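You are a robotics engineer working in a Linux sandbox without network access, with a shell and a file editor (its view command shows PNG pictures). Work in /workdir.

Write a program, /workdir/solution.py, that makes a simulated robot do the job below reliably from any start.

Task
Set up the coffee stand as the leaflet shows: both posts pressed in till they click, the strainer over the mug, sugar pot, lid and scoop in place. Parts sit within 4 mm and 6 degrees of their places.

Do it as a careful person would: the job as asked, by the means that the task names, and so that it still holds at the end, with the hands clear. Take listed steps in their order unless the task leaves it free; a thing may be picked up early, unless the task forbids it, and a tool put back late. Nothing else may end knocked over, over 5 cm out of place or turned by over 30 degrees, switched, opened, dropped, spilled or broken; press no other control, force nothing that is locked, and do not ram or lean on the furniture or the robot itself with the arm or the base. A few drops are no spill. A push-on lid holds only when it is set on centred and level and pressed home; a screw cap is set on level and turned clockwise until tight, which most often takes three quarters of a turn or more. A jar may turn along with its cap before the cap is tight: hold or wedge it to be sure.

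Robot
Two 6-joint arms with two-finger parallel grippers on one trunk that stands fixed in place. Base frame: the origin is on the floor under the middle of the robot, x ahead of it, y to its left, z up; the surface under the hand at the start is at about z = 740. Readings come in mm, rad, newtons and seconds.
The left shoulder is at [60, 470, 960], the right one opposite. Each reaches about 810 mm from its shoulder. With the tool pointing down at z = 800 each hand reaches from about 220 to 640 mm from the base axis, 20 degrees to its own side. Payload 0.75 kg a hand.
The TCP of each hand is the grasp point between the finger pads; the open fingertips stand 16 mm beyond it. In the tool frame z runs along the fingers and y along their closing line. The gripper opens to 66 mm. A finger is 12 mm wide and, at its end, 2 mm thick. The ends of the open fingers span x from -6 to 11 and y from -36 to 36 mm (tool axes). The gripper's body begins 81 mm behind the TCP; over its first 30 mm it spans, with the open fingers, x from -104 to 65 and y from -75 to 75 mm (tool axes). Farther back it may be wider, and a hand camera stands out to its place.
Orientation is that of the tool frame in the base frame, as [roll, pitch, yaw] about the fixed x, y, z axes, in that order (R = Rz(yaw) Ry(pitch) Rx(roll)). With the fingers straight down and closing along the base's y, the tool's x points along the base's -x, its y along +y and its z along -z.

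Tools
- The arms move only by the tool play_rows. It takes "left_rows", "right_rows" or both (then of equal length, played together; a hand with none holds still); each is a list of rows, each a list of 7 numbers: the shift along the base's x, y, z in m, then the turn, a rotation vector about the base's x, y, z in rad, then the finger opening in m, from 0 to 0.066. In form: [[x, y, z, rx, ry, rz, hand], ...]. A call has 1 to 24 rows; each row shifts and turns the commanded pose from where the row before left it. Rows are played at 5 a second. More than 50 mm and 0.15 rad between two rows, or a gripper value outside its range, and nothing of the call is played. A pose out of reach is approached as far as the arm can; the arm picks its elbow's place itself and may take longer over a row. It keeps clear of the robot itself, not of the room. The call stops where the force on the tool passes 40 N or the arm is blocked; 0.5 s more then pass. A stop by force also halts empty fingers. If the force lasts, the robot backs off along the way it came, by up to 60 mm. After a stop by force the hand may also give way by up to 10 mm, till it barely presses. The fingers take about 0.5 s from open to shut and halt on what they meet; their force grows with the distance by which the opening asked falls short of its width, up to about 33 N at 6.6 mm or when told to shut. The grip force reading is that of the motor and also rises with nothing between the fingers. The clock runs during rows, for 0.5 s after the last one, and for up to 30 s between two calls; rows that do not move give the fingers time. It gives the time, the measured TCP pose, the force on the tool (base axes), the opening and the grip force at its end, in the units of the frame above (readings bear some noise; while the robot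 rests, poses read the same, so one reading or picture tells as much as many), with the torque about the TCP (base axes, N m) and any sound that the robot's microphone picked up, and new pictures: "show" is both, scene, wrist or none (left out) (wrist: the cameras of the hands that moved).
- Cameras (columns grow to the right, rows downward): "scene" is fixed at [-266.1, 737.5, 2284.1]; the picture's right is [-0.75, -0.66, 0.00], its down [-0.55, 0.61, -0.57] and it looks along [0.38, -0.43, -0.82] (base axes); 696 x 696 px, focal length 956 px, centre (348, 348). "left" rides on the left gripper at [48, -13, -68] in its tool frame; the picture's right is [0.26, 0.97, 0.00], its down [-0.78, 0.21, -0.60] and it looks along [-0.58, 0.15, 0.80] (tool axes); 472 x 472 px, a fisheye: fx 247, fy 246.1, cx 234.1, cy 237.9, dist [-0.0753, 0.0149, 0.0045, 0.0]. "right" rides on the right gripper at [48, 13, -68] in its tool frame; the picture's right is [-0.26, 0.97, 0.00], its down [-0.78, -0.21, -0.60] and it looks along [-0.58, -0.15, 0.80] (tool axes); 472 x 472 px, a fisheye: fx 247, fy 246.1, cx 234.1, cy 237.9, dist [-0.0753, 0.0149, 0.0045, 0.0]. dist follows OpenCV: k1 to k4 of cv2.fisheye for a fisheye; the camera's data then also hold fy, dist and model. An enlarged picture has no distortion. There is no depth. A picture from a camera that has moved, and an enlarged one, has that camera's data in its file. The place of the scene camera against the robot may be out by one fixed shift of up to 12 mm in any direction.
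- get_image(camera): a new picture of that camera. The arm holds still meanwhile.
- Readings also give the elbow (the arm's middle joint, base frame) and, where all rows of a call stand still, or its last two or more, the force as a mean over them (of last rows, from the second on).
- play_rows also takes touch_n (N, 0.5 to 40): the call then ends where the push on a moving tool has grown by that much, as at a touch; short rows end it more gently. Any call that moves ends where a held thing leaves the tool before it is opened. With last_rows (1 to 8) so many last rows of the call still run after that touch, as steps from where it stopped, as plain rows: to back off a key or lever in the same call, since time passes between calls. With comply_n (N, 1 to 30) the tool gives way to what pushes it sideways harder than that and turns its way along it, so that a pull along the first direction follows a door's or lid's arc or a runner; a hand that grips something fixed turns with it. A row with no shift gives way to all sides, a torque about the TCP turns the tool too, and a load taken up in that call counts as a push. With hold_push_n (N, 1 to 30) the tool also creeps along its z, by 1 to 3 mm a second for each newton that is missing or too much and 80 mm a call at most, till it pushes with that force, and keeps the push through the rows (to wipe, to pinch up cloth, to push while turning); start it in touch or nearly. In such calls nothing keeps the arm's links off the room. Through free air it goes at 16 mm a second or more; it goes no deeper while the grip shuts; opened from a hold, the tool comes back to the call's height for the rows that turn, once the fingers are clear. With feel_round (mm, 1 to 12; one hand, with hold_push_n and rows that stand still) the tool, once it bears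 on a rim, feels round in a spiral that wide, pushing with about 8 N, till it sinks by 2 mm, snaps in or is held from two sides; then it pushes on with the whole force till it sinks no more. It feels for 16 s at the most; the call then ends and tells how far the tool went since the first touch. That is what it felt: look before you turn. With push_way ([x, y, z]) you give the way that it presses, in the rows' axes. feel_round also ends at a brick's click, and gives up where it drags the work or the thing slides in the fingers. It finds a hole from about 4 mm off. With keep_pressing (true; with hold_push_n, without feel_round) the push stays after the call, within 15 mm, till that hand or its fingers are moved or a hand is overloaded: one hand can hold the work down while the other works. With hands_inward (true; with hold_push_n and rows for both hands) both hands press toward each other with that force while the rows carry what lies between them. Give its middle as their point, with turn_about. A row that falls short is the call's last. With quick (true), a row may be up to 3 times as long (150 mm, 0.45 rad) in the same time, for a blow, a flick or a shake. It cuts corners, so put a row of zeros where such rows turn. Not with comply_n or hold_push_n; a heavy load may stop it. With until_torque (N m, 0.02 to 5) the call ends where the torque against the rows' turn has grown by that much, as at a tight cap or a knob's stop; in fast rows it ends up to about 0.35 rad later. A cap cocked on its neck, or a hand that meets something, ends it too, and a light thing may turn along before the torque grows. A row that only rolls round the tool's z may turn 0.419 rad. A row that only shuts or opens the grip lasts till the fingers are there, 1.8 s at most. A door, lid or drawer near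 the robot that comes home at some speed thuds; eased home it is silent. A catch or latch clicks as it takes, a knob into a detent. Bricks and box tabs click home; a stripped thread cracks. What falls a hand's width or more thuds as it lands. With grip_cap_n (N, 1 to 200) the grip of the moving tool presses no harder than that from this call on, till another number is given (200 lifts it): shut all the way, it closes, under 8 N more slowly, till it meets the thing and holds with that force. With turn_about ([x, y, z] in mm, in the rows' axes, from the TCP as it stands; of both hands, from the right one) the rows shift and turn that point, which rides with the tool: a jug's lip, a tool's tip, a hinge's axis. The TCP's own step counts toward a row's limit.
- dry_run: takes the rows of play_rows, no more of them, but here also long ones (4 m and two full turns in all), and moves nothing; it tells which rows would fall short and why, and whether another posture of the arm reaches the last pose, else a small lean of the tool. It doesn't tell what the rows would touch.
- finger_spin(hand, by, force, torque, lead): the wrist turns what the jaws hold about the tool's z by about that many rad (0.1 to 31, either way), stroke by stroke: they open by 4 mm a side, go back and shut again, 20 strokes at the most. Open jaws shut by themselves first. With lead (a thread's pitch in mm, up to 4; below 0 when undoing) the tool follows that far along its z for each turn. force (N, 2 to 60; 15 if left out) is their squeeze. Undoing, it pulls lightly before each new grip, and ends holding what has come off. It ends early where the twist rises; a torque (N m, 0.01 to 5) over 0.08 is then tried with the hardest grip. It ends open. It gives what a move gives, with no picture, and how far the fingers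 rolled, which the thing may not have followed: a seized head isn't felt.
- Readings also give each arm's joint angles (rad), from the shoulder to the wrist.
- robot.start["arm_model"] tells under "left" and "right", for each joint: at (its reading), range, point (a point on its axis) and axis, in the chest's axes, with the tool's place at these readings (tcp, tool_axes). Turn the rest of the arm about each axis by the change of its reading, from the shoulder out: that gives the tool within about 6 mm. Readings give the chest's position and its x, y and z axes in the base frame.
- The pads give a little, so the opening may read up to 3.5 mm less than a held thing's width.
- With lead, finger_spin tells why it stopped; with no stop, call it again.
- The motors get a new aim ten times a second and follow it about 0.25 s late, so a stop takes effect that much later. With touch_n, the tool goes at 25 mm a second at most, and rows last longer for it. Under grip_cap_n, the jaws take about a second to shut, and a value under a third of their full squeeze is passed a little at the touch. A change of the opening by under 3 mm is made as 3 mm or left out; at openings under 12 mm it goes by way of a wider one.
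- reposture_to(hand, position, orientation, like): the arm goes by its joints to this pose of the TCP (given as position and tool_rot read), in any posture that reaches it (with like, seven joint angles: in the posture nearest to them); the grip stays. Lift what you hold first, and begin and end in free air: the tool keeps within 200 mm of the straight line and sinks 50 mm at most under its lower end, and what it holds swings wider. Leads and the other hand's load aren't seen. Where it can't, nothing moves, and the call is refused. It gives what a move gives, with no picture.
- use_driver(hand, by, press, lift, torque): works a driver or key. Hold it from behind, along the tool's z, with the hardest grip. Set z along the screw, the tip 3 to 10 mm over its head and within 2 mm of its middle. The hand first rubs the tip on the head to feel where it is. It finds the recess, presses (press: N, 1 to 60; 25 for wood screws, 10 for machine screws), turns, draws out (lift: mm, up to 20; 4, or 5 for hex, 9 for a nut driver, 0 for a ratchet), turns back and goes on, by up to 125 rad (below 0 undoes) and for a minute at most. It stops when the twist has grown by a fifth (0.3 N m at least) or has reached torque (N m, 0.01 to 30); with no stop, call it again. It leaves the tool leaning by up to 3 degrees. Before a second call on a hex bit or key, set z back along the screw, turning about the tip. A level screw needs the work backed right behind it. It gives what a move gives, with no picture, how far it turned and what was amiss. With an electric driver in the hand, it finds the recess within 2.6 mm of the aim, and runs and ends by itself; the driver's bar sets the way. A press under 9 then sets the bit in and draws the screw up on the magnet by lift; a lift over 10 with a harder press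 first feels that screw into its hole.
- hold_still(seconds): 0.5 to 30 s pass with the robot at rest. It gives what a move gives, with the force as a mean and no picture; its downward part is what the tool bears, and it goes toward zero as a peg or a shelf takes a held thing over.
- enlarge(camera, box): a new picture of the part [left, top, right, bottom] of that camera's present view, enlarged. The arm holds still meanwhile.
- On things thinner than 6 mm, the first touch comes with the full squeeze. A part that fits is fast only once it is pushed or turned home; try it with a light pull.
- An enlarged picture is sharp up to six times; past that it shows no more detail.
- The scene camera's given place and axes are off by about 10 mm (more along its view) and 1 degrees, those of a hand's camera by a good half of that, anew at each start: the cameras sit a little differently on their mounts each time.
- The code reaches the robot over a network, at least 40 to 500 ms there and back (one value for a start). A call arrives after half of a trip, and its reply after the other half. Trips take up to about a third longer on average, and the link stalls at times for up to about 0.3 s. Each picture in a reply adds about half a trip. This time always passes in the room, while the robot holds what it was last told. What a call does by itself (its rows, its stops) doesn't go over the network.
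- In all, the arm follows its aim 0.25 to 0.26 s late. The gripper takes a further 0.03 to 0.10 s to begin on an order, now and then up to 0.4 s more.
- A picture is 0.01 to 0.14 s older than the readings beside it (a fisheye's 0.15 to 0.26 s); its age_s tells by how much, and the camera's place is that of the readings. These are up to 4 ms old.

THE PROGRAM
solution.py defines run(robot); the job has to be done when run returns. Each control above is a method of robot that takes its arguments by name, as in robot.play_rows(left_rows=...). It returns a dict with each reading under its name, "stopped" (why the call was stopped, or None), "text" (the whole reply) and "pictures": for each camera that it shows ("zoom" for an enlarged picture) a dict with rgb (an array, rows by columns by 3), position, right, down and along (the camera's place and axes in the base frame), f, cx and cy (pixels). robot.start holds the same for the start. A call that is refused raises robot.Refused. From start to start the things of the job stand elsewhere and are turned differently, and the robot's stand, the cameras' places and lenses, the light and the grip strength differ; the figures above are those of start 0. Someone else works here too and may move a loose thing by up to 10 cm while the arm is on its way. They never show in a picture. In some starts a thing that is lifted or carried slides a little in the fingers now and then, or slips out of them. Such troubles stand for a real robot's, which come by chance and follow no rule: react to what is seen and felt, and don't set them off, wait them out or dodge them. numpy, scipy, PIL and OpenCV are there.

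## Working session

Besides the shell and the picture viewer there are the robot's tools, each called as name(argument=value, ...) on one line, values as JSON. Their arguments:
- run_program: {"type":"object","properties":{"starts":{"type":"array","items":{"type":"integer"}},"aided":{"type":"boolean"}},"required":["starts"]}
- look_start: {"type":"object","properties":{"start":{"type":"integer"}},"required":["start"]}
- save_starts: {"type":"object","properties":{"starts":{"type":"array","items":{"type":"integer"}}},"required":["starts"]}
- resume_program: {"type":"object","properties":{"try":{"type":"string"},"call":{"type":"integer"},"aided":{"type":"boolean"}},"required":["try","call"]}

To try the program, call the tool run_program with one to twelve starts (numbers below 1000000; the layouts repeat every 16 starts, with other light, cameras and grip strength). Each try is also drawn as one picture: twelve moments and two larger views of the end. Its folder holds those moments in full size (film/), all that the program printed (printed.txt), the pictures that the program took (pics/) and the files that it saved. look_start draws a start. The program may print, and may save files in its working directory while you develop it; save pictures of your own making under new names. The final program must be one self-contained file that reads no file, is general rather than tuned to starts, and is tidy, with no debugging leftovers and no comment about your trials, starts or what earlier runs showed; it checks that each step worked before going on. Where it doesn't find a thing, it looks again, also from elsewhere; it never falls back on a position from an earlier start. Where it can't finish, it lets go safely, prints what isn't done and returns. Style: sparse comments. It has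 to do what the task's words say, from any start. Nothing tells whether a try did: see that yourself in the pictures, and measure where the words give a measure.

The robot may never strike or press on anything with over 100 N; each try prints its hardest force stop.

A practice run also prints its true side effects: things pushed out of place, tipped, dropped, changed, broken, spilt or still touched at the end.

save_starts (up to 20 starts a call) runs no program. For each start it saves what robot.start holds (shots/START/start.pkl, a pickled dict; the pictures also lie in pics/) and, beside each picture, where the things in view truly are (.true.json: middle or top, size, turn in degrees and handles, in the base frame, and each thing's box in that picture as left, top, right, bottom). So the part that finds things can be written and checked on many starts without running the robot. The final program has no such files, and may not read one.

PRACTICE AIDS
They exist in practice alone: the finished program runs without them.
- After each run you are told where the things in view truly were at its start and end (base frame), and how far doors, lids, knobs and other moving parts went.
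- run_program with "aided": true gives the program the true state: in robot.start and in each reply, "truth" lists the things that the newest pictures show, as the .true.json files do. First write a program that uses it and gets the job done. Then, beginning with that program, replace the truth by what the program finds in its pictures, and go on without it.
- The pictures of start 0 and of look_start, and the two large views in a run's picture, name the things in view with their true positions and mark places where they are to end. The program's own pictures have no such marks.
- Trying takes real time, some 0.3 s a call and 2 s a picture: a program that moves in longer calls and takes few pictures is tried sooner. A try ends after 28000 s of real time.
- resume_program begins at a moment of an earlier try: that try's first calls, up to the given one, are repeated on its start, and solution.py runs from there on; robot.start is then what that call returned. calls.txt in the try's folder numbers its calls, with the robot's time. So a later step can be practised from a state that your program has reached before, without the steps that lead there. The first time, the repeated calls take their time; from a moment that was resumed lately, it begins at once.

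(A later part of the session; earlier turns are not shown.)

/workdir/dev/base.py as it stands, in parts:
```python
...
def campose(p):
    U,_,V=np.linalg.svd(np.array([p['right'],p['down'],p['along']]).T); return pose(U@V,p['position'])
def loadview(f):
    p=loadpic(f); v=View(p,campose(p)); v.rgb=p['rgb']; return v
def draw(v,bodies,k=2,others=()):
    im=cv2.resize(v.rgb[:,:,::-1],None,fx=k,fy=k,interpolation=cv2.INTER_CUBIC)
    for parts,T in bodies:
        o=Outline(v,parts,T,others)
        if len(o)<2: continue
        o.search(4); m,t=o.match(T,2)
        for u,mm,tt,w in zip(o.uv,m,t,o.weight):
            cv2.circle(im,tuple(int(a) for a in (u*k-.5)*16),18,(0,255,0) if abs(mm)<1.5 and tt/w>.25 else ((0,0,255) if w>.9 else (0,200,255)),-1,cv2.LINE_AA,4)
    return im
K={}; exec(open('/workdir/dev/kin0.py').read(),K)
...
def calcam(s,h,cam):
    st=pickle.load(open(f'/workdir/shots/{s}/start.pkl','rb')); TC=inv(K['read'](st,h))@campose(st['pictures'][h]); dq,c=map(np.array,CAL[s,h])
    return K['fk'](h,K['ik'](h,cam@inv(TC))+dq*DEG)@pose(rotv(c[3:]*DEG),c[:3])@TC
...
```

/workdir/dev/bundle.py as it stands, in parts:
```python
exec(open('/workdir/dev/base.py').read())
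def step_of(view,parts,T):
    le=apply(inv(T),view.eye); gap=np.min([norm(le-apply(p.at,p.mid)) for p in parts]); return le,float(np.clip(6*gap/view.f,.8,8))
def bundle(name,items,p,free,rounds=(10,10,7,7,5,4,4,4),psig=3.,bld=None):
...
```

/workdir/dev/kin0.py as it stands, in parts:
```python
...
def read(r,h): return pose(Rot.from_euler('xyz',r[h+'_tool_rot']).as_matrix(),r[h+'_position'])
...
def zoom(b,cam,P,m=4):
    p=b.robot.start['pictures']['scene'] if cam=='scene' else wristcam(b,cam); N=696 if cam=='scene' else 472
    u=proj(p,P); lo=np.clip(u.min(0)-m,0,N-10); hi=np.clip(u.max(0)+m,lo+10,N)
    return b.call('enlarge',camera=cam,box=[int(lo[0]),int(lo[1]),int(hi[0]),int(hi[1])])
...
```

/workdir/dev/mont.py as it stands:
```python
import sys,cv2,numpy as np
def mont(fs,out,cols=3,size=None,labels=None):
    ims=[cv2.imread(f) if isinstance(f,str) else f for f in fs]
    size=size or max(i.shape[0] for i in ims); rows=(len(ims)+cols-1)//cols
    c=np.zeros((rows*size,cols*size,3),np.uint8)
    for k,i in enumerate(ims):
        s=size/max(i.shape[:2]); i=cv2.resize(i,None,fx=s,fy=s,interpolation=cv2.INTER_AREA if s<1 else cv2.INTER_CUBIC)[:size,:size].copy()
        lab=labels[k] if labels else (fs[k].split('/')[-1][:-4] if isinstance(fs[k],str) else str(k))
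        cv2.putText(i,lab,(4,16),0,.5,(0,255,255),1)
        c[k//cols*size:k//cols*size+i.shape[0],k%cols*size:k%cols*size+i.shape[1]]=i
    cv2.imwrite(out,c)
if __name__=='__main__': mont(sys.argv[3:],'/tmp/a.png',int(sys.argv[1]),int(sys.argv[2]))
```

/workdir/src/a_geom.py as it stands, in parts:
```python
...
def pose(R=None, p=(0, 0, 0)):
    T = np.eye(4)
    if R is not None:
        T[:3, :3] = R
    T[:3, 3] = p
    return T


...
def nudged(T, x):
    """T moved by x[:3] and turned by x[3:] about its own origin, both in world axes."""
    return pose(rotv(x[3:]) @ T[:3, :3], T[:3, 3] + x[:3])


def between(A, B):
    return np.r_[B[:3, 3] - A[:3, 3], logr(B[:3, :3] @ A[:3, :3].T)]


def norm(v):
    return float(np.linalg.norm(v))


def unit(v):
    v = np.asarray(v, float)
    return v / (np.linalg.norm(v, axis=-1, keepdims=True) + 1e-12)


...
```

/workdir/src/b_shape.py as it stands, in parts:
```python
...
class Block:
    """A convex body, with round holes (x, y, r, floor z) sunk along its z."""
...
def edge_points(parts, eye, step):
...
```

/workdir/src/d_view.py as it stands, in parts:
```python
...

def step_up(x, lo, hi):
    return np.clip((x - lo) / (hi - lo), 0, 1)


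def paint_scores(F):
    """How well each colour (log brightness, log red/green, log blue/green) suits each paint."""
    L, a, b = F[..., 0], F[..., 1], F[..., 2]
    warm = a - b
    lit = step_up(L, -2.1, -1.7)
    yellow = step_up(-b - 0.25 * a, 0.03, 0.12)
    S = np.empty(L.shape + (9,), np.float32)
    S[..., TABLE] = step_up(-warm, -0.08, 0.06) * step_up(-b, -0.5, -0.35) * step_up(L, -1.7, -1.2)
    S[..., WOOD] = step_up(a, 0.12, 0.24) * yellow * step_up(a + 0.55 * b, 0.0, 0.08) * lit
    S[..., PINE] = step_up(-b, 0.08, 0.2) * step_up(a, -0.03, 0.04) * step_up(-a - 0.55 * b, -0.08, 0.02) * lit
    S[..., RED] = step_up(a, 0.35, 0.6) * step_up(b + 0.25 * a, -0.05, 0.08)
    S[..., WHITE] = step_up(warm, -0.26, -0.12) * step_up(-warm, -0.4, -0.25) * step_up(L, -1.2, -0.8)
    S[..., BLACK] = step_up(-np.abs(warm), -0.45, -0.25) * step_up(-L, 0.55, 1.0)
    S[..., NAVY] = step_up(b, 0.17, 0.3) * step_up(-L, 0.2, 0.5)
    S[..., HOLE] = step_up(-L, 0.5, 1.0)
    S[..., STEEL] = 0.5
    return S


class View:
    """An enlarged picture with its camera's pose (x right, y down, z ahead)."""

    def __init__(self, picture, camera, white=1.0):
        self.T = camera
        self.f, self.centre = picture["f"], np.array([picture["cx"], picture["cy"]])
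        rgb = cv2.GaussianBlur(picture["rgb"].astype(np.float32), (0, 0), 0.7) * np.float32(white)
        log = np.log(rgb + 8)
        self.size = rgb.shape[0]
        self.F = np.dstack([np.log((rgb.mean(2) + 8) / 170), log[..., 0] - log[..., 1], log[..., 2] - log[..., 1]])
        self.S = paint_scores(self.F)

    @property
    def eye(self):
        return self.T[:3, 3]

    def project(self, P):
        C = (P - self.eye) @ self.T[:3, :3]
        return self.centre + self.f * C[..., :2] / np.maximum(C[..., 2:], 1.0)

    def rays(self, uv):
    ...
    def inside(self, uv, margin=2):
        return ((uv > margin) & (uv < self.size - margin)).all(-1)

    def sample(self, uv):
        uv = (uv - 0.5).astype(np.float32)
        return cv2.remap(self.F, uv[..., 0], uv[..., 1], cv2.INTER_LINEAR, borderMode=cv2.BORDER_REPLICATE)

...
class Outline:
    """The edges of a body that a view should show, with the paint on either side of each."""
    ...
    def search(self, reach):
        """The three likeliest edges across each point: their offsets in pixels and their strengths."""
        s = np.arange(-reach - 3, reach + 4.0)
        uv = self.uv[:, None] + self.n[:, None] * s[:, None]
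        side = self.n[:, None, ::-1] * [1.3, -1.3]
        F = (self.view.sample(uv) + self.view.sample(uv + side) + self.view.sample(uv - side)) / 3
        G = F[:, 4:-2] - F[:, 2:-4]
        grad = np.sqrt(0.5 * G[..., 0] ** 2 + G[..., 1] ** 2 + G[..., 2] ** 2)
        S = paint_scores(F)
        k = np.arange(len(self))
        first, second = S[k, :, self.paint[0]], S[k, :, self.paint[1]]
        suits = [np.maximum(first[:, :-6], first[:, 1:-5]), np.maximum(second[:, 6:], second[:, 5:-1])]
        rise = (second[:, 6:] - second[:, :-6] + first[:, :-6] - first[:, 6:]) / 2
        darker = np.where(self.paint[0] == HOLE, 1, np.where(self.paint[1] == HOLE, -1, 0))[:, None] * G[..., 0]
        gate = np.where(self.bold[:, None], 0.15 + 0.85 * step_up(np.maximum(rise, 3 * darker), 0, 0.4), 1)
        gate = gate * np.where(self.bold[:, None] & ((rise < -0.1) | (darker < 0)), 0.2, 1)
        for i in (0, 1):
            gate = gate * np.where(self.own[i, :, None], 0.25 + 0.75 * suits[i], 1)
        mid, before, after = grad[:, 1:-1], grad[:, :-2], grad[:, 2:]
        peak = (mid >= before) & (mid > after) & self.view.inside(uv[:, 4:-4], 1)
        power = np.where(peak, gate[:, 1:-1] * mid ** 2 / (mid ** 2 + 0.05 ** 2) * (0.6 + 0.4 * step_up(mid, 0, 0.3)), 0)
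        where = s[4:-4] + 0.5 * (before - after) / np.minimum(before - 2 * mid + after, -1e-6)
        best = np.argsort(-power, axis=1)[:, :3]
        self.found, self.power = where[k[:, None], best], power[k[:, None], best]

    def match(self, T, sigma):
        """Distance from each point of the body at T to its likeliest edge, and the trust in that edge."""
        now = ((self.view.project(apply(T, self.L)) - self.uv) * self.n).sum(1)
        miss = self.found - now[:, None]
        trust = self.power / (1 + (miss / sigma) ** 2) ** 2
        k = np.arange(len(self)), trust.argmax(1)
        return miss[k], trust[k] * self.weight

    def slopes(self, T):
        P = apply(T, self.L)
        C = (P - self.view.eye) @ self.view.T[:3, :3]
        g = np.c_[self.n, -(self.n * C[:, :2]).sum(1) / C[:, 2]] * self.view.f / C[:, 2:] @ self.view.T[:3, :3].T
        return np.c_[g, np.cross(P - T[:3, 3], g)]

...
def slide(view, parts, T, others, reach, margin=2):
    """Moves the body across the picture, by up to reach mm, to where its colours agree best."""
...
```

View /tmp/a.png

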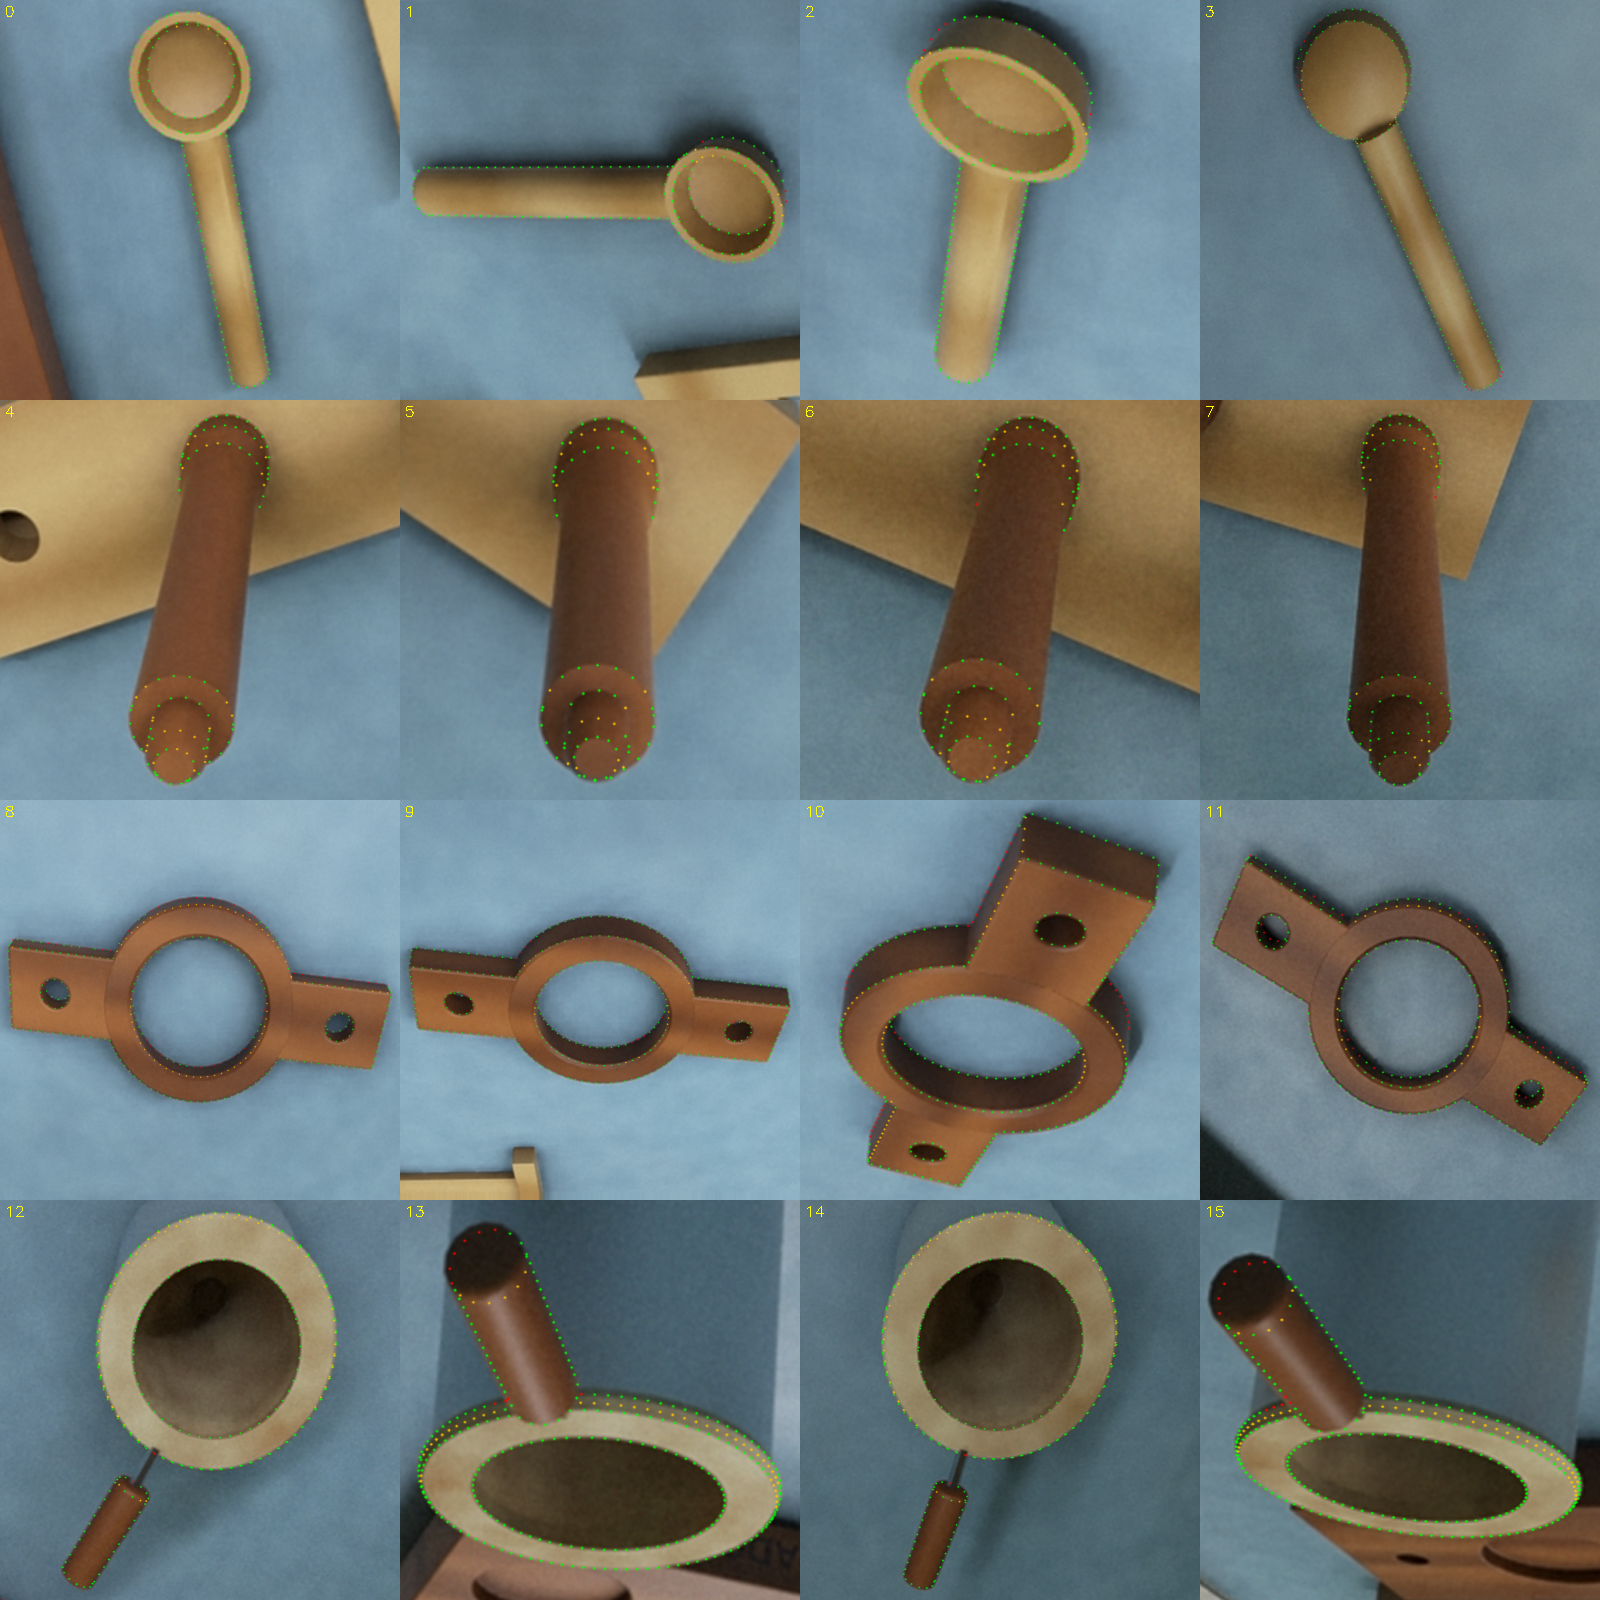

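```bash
cd /workdir; python3 - <<'E'
s=open('src/d_view.py').read()
a=s.index('def paint_scores'); b=s.index('class View')
s=s[:a]+'''def tones(rgb):
    """Log brightness, log red/green and log blue/green."""
    log = np.log(rgb + 8)
    return np.stack([np.log((rgb.mean(-1) + 8) / 170), log[..., 0] - log[..., 1], log[..., 2] - log[..., 1]], -1)


def paint_scores(rgb):
    """How well each colour suits each paint, from 0 to 1."""
    L, a, b = np.moveaxis(tones(rgb), -1, 0)
    warm = a - b
    yellow = step_up(-b - 0.25 * a, -0.02, 0.1)
    S = np.empty(L.shape + (9,), np.float32)
    S[..., TABLE] = step_up(-warm, -0.06, 0.08) * step_up(-b, -0.5, -0.35) * step_up(L, -1.7, -1.2)
    S[..., WOOD] = step_up(a, 0.03, 0.2) * np.maximum(yellow, step_up(-a, -0.4, -0.25)) * step_up(a + 0.55 * b, 0.0, 0.08)
    S[..., PINE] = step_up(-b, 0.05, 0.2) * step_up(a, -0.05, 0.04) * step_up(-a - 0.55 * b, -0.08, 0.02)
    S[..., RED] = step_up(a, 0.1, 0.5) * (1 - yellow * step_up(-a, -1.1, -0.8))
    S[..., WHITE] = step_up(warm, -0.26, -0.12) * step_up(-warm, -0.4, -0.25) * step_up(L, -1.2, -0.8)
    S[..., BLACK] = step_up(-np.abs(warm), -0.45, -0.25) * step_up(-L, 0.55, 1.0)
    S[..., NAVY] = step_up(b, 0.17, 0.3) * step_up(-L, 0.2, 0.5)
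    S[..., HOLE] = step_up(-L, 0.5, 1.0)
    S[..., STEEL] = 0.5
    return S


'''+s[b:]
a=s.index('        rgb = cv2.Gauss'); b=s.index('    @property')
s=s[:a]+'''        self.rgb = cv2.GaussianBlur(picture["rgb"].astype(np.float32), (0, 0), 0.7) * np.float32(white)
        self.size = len(self.rgb)
        self.S = paint_scores(self.rgb)

'''+s[b:]
s=s.replace("cv2.remap(self.F,","cv2.remap(self.rgb,")
a=s.index('        G = F[:, 4:-2]'); b=s.index('        best = np.argsort')
s=s[:a]+'''        G = F[:, 4:-2] - F[:, 2:-4]
        grey = G.mean(2)
        grad = np.sqrt(0.5 * grey ** 2 + 1.5 * ((G - grey[..., None]) ** 2).sum(2))
        change = tones(F[:, 5:-1]) - tones(F[:, 1:-5])
        expected = PAINT_TONES[self.paint[1]] - PAINT_TONES[self.paint[0]]
        cue = expected * np.where(np.isin(self.paint, (BLACK, HOLE, NAVY)).any(0)[:, None], 1, [0.1, 1, 1])
        agree = (change * unit(cue)[:, None]).sum(2)
        gate = np.where(self.bold[:, None], 0.1 + 0.9 * step_up(agree, -0.04, 0.08), 1)
        S = paint_scores(F)
        k = np.arange(len(self))
        first, second = S[k, :, self.paint[0]], S[k, :, self.paint[1]]
        for own, suits in zip(self.own, (np.maximum(first[:, :-6], first[:, 1:-5]),
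                                         np.maximum(second[:, 6:], second[:, 5:-1]))):
            gate = gate * np.where(own[:, None], 0.4 + 0.6 * suits, 0.6 + 0.4 * suits)
        mid, before, after = grad[:, 1:-1], grad[:, :-2], grad[:, 2:]
        peak = (mid >= before) & (mid > after) & self.view.inside(uv[:, 4:-4], 1)
        sharp = mid / (F[:, 4:-4].mean(2) + 30)
        power = peak * gate[:, 1:-1] * sharp ** 2 / (sharp ** 2 + 0.04 ** 2) * (0.6 + 0.4 * step_up(sharp, 0, 0.25))
        where = s[4:-4] + 0.5 * (before - after) / np.minimum(before - 2 * mid + after, -1e-6)
'''+s[b:]
s=s.replace('''def step_up''','''PAINT_TONES = np.array([[0, -0.21, 0.08], [-0.5, 0.42, -0.35], [-0.1, 0.17, -0.42], [-0.7, 1.1, -0.05], [0, 0, -0.04],
                        [-1.6, -0.04, 0], [-1.1, -0.25, 0.45], [-1.5, 0.3, -0.25], [-0.2, -0.17, 0.08]])


def step_up''',1)
open('src/d_view.py','w').write(s)
s=open('dev/base.py').read()
s=s.replace("v.rgb=p['rgb']","v.raw=p['rgb']").replace("cv2.resize(v.rgb[","cv2.resize(v.raw[")
open('dev/base.py','w').write(s)
E
cat > dev/fing.py <<'E'
exec(open('/workdir/dev/bundle.py').read())
def fingers(p,w):
    p=type('P',(),p); out=[]
    for s in (1,-1):
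        pts=[]
        for d in (0,p.len):
            for x in (p.xa+p.ka*d/40,p.xb-p.kb*d/40):
                for y in (p.y0+p.ki*d/40,p.y0+p.t+p.ko*d/40): pts.append((x,s*(w/2+y),p.zt-d))
        out.append(Block(pts,BLACK))
    return out
def undist(p,box=(-.75,-.5,1.5),n=360):
    f=n/box[2]; u,v=np.meshgrid((np.arange(n)+.5)/f+box[0],(np.arange(n)+.5)/f+box[1])
    r=np.hypot(u,v)+1e-9; t=np.arctan(r); k=p['dist']; d=t*(1+k[0]*t**2+k[1]*t**4+k[2]*t**6)
    rgb=cv2.remap(np.ascontiguousarray(p['rgb']),(p['cx']+p['f']*d*u/r-.5).astype('f'),(p['cy']+p['fy']*d*v/r-.5).astype('f'),cv2.INTER_CUBIC)
    return dict(p,rgb=rgb,f=f,cx=-box[0]*f,cy=-box[1]*f)
E
cat > /tmp/a.py <<'E'
exec(open('dev/fing.py').read())
p=dict(xa=6,xb=-6,ka=10,kb=10,y0=0,ki=0,t=2,ko=14,zt=16,len=40)
ims=[]
for s in (15,):
    L=pickle.load(open(f'runs/004_start{s}/log.pkl','rb')); fs=sorted(glob.glob(f'runs/004_start{s}/pics/*zoom.png'))
    for (i,l),f in zip([(i,l) for i,l in enumerate(L) if l[0]=='enlarge'],fs):
        if l[1]['box']!=[120,110,350,340]: continue
        h=l[1]['camera']; r=L[i-1][2]; v=loadview(f); v.T=inv(K['read'](r,h))@v.T
        v.raw=(255*(v.raw/255.)**.55).astype(np.uint8)
        ims.append(draw(v,[(fingers(p,r[h+'_opening']),np.eye(4))]))
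    print(v.T)
mont([ims[i] for i in(0,2,3,4,6,7)],'/tmp/a.png',3,530)
E
time python3 /tmp/a.py
```

```text
[[ -0.26  -0.78  -0.58  46.68]
 [  0.97  -0.21  -0.15  12.59]
 [ -0.    -0.6    0.8  -68.16]
 [  0.     0.     0.     1.  ]]
real	0m1.211s
user	0m1.187s
sys	0m0.264s
```

View /tmp/a.png

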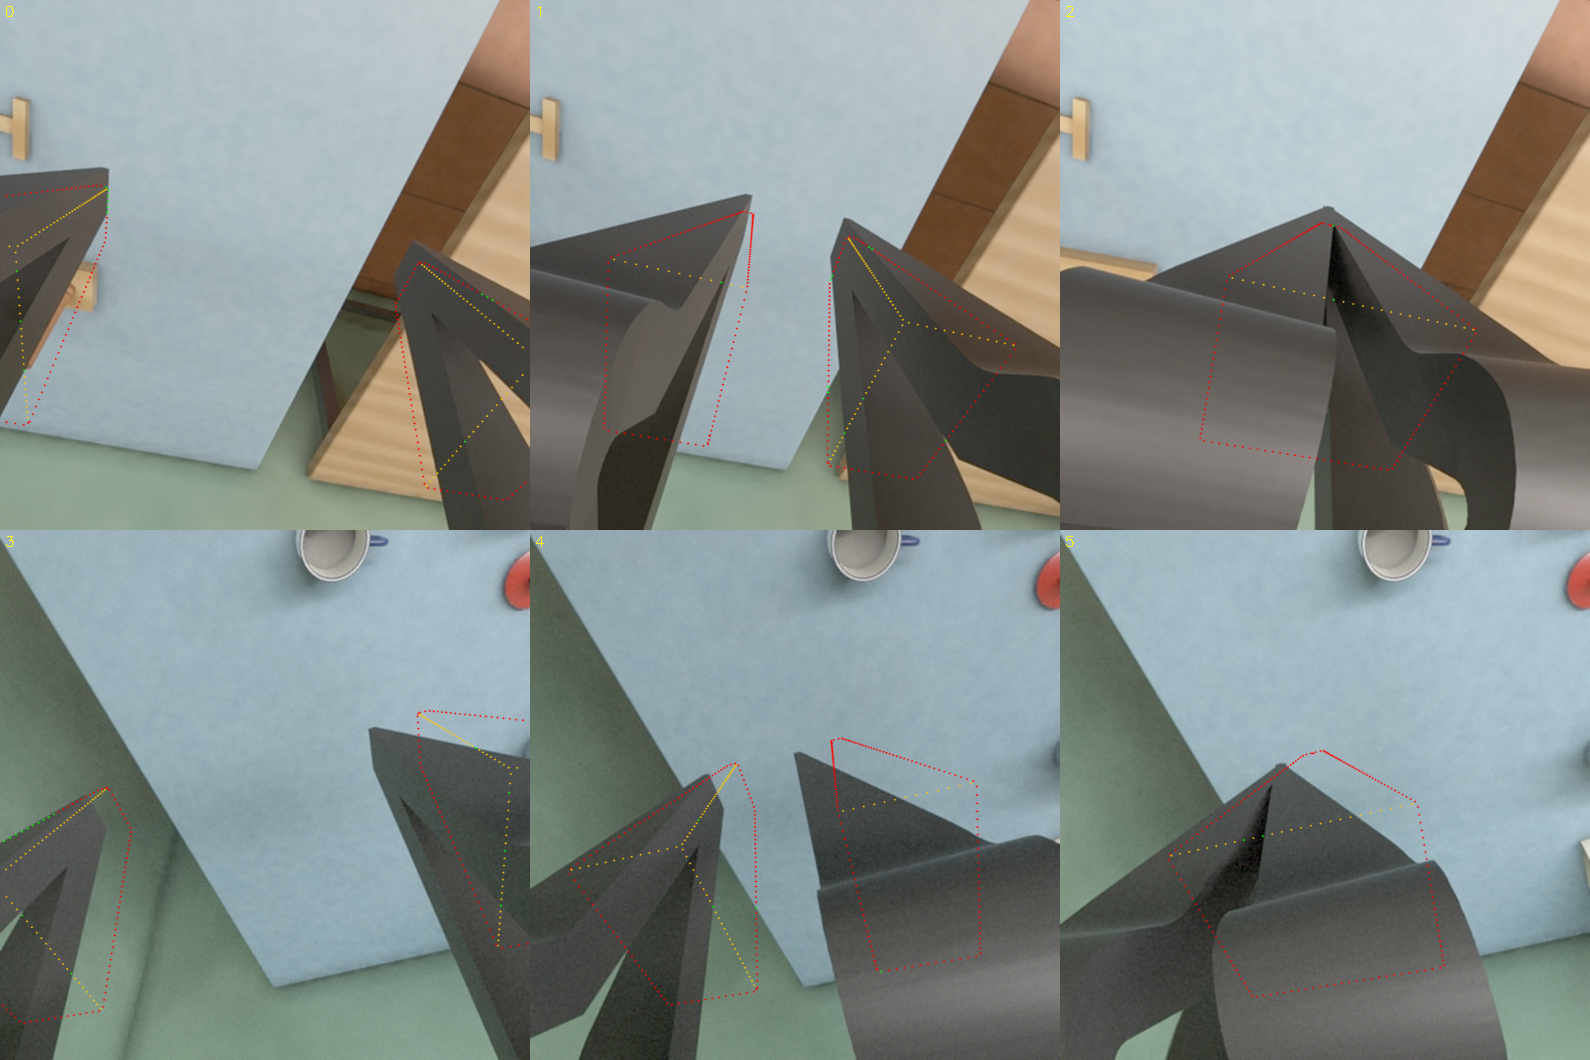

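```bash
cd /workdir; cat >> dev/fing.py <<'E'
def fingers(p,w,d0=0,d1=30):
    p=type('P',(),p); out=[]
    for s in (1,-1):
        pts=[]
        for d in (d0,d1):
            for x in (p.xa+p.ka*d/40,p.xb-p.kb*d/40):
                for y in (p.y0+p.ki*d/40,p.y0+p.t+p.ko*d/40): pts.append((x,s*(w/2+y),p.zt-d))
        out.append(Block(pts,BLACK))
    return out
NOM={}
for h in ('left','right'):
    A=[]
    for s in range(16):
        st=pickle.load(open(f'/workdir/shots/{s}/start.pkl','rb')); A.append(inv(K['read'](st,h))@campose(st['pictures'][h]))
    A=np.mean(A,0); U,_,V=np.linalg.svd(A[:3,:3]); NOM[h]=pose(U@V,A[:3,3])
E
cat > /tmp/a.py <<'E'
exec(open('dev/fing.py').read())
np.set_printoptions(precision=4); print(NOM); np.set_printoptions(precision=2)
p=dict(xa=6,xb=-6,ka=14,kb=8,y0=0,ki=2,t=1.5,ko=20,zt=16)
groups=[]
for s in (15,9,4):
    L=pickle.load(open(f'runs/004_start{s}/log.pkl','rb')); fs=sorted(glob.glob(f'runs/004_start{s}/pics/*zoom.png')); G={'left':[],'right':[]}
    for (i,l),f in zip([(i,l) for i,l in enumerate(L) if l[0]=='enlarge'],fs):
        if l[1]['box']!=[120,110,350,340]: continue
        h=l[1]['camera']; r=L[i-1][2]; v=loadview(f); v.T=NOM[h]; G[h].append((v,r[h+'_opening']))
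    groups+=[dict(s=s,h=h,vs=G[h]) for h in G]
for s in range(16):
    st=pickle.load(open(f'/workdir/shots/{s}/start.pkl','rb'))
    for h in NOM:
        u=undist(st['pictures'][h]); v=View(u,NOM[h]); v.raw=u['rgb']; groups.append(dict(s=s,h=h,vs=[(v,66.)]))
for g in groups:
    v,w=g['vs'][0]; g['T']=slide(v,fingers(p,w),np.eye(4),[(fingers(p,w,30,70),np.eye(4))],14)[0]
free=['xb','ka','kb','y0','ki','t','ko','xa','zt']; SIG=np.array([3.5,3.5,3.5,.007,.007,.007]); p00=dict(p)
for reach in (25,25,25,20,20,15,15,10,10,10,6,6,6,4,4,4):
    H=np.eye(9)/25; gg=np.array([(p00[k]-p[k])/25 for k in free]); keep=[]
    H[-1,-1]+=100; gg[-1]+=(16-p['zt'])*100
    for g in groups:
        A=np.zeros((15,15)); b=np.zeros(15); T=g['T']; c=NOM[g['h']][:3,3]
        M=np.eye(6); M[:3,3:]=np.cross(np.eye(3),c).T
        S=M.T@np.diag(1/SIG**2)@M
        A[:6,:6]=S; b[:6]=S@between(T,np.eye(4)); qq=[]
        for v,w in g['vs']:
            parts=fingers(p,w); o=Outline(v,parts,T,[(fingers(p,w,30,70),T)]); o.weight=o.weight*o.bold+1e-6; o.search(reach); sg=max(1,reach*.4); m,tr=o.match(T,sg); qq.append((np.abs(m[o.bold])<1.5).mean()); tr=tr*min(1,150/len(o))/(.6*sg)**2
            le,st=step_of(v,parts,T); L0=edge_points(parts,le,st)[0]; J=o.slopes(T); Js=[]
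            for k in free:
                for e in (1e-3,-1e-3):
                    L1=edge_points(fingers({**p,k:p[k]+e},w),le,st)[0]
                    if len(L1)==len(L0): break
                Js.append((((L1-L0)[o.id]@T[:3,:3].T)*J[:,:3]).sum(1)/e if len(L1)==len(L0) else np.zeros(len(o)))
            J=np.c_[J,np.array(Js).T]; A+=J.T@(J*tr[:,None]); b+=J.T@(m*tr)
        Ai=np.linalg.inv(A[:6,:6]); H+=A[6:,6:]-A[6:,:6]@Ai@A[:6,6:]; gg+=b[6:]-A[6:,:6]@Ai@b[:6]; keep.append((Ai,A,b)); g['q']=np.mean(qq)
    d=np.linalg.solve(H,gg)
    for k,x in zip(free,d): p[k]+=x
    for g,(Ai,A,b) in zip(groups,keep): g['T']=nudged(g['T'],Ai@(b[:6]-A[:6,6:]@d))
print({k:round(float(v),2) for k,v in p.items()},np.sqrt(np.diag(np.linalg.inv(H))))
E_=[]
for g in groups:
    C=inv(g['T'])@NOM[g['h']]; e=between(NOM[g['h']],C)*[1,1,1,57.3,57.3,57.3]; E_.append(e)
    if g['s'] in (15,9,4): print(g['s'],g['h'],len(g['vs']),round(g['q'],2),e)
print(np.mean(E_[6:],0),np.std(E_[6:],0),np.linalg.norm(np.array(E_)[6:,:3],axis=1).round(1),np.array([g['q'] for g in groups]))
ims=[]
for g in groups[:2]:
    for v,w in g['vs'][::3]+g['vs'][1:2]:
        v.raw=(255*(v.raw/255.)**.55).astype(np.uint8); ims.append(draw(v,[(fingers(p,w),g['T'])],others=[(fingers(p,w,30,70),g['T'])]))
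mont(ims,'/tmp/a.png',3,450)
E
time python3 /tmp/a.py
```

```text
{'left': array([[  0.2564,  -0.7755,  -0.5769,  47.6479],
       [  0.9666,   0.2056,   0.1532, -12.6766],
       [ -0.0002,  -0.5969,   0.8023, -67.6202],
       [  0.    ,   0.    ,   0.    ,   1.    ]]), 'right': array([[ -0.2557,  -0.7757,  -0.577 ,  47.5564],
       [  0.9668,  -0.2052,  -0.1525,  12.4903],
       [ -0.0001,  -0.5968,   0.8024, -68.1254],
       [  0.    ,   0.    ,   0.    ,   1.    ]])}
{'xa': 7.91, 'xb': -2.21, 'ka': 8.57, 'kb': 13.69, 'y0': -0.14, 'ki': 3.66, 't': 0.96, 'ko': 16.25, 'zt': 16.0} [0.57 0.09 0.18 0.03 0.07 0.06 0.17 0.57 0.1 ]
15 left 4 1.0 [-1.48  1.02 -4.15 -0.07  0.34  0.44]
15 right 4 0.95 [ 4.31  7.78 -6.17 -0.46  0.11 -0.33]
9 left 4 0.87 [ 8.08  0.77 -4.8   0.15  0.56 -0.15]
9 right 4 0.83 [-6.15  1.26  8.33 -0.42 -0.02  0.06]
4 left 4 0.85 [-1.86  3.14  3.31  0.14 -0.02 -0.07]
4 right 4 0.84 [ 1.45  2.33  3.39 -0.45 -0.09  0.1 ]
4 left 1 1.0 [-1.69  2.9   3.28 -0.05 -0.11 -0.08]
4 right 1 1.0 [ 1.54  2.72  3.59 -0.28 -0.19  0.17]
9 left 1 1.0 [ 8.52  0.57 -3.96 -0.03  0.12 -0.16]
9 right 1 1.0 [-6.02  1.54  8.77 -0.22 -0.22  0.08]
15 left 1 0.99 [-1.16  0.68 -3.84 -0.34  0.08  0.42]
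15 right 1 1.0 [ 4.25  8.76 -5.47 -0.06 -0.07 -0.02]
[-0.22 -0.35  0.18 -0.02 -0.04  0.06] [4.62 4.26 5.05 0.22 0.21 0.33] [ 5.2  4.   4.  13.3  5.1 12.   8.   7.9  4.7  4.8 12.9  5.  11.7  7.8  5.1  8.4  3.5 10.   9.4 10.7  8.7  4.4 14.7  3.1  7.   5.5  5.3  3.2  8.1  7.8  4.1 11.2] [1.   0.95 0.87 0.83 0.85 0.84 1.   0.99 1.   0.97 1.   1.   1.   1.   1.   1.   1.   0.68 0.79 0.94 0.98 1.   1.   0.97 1.   1.   0.63 0.99 0.97 1.   0.99 0.97 0.93 1.   1.   1.   0.99 1.  ]
real	0m29.456s
user	0m26.968s
sys	0m2.785s
```

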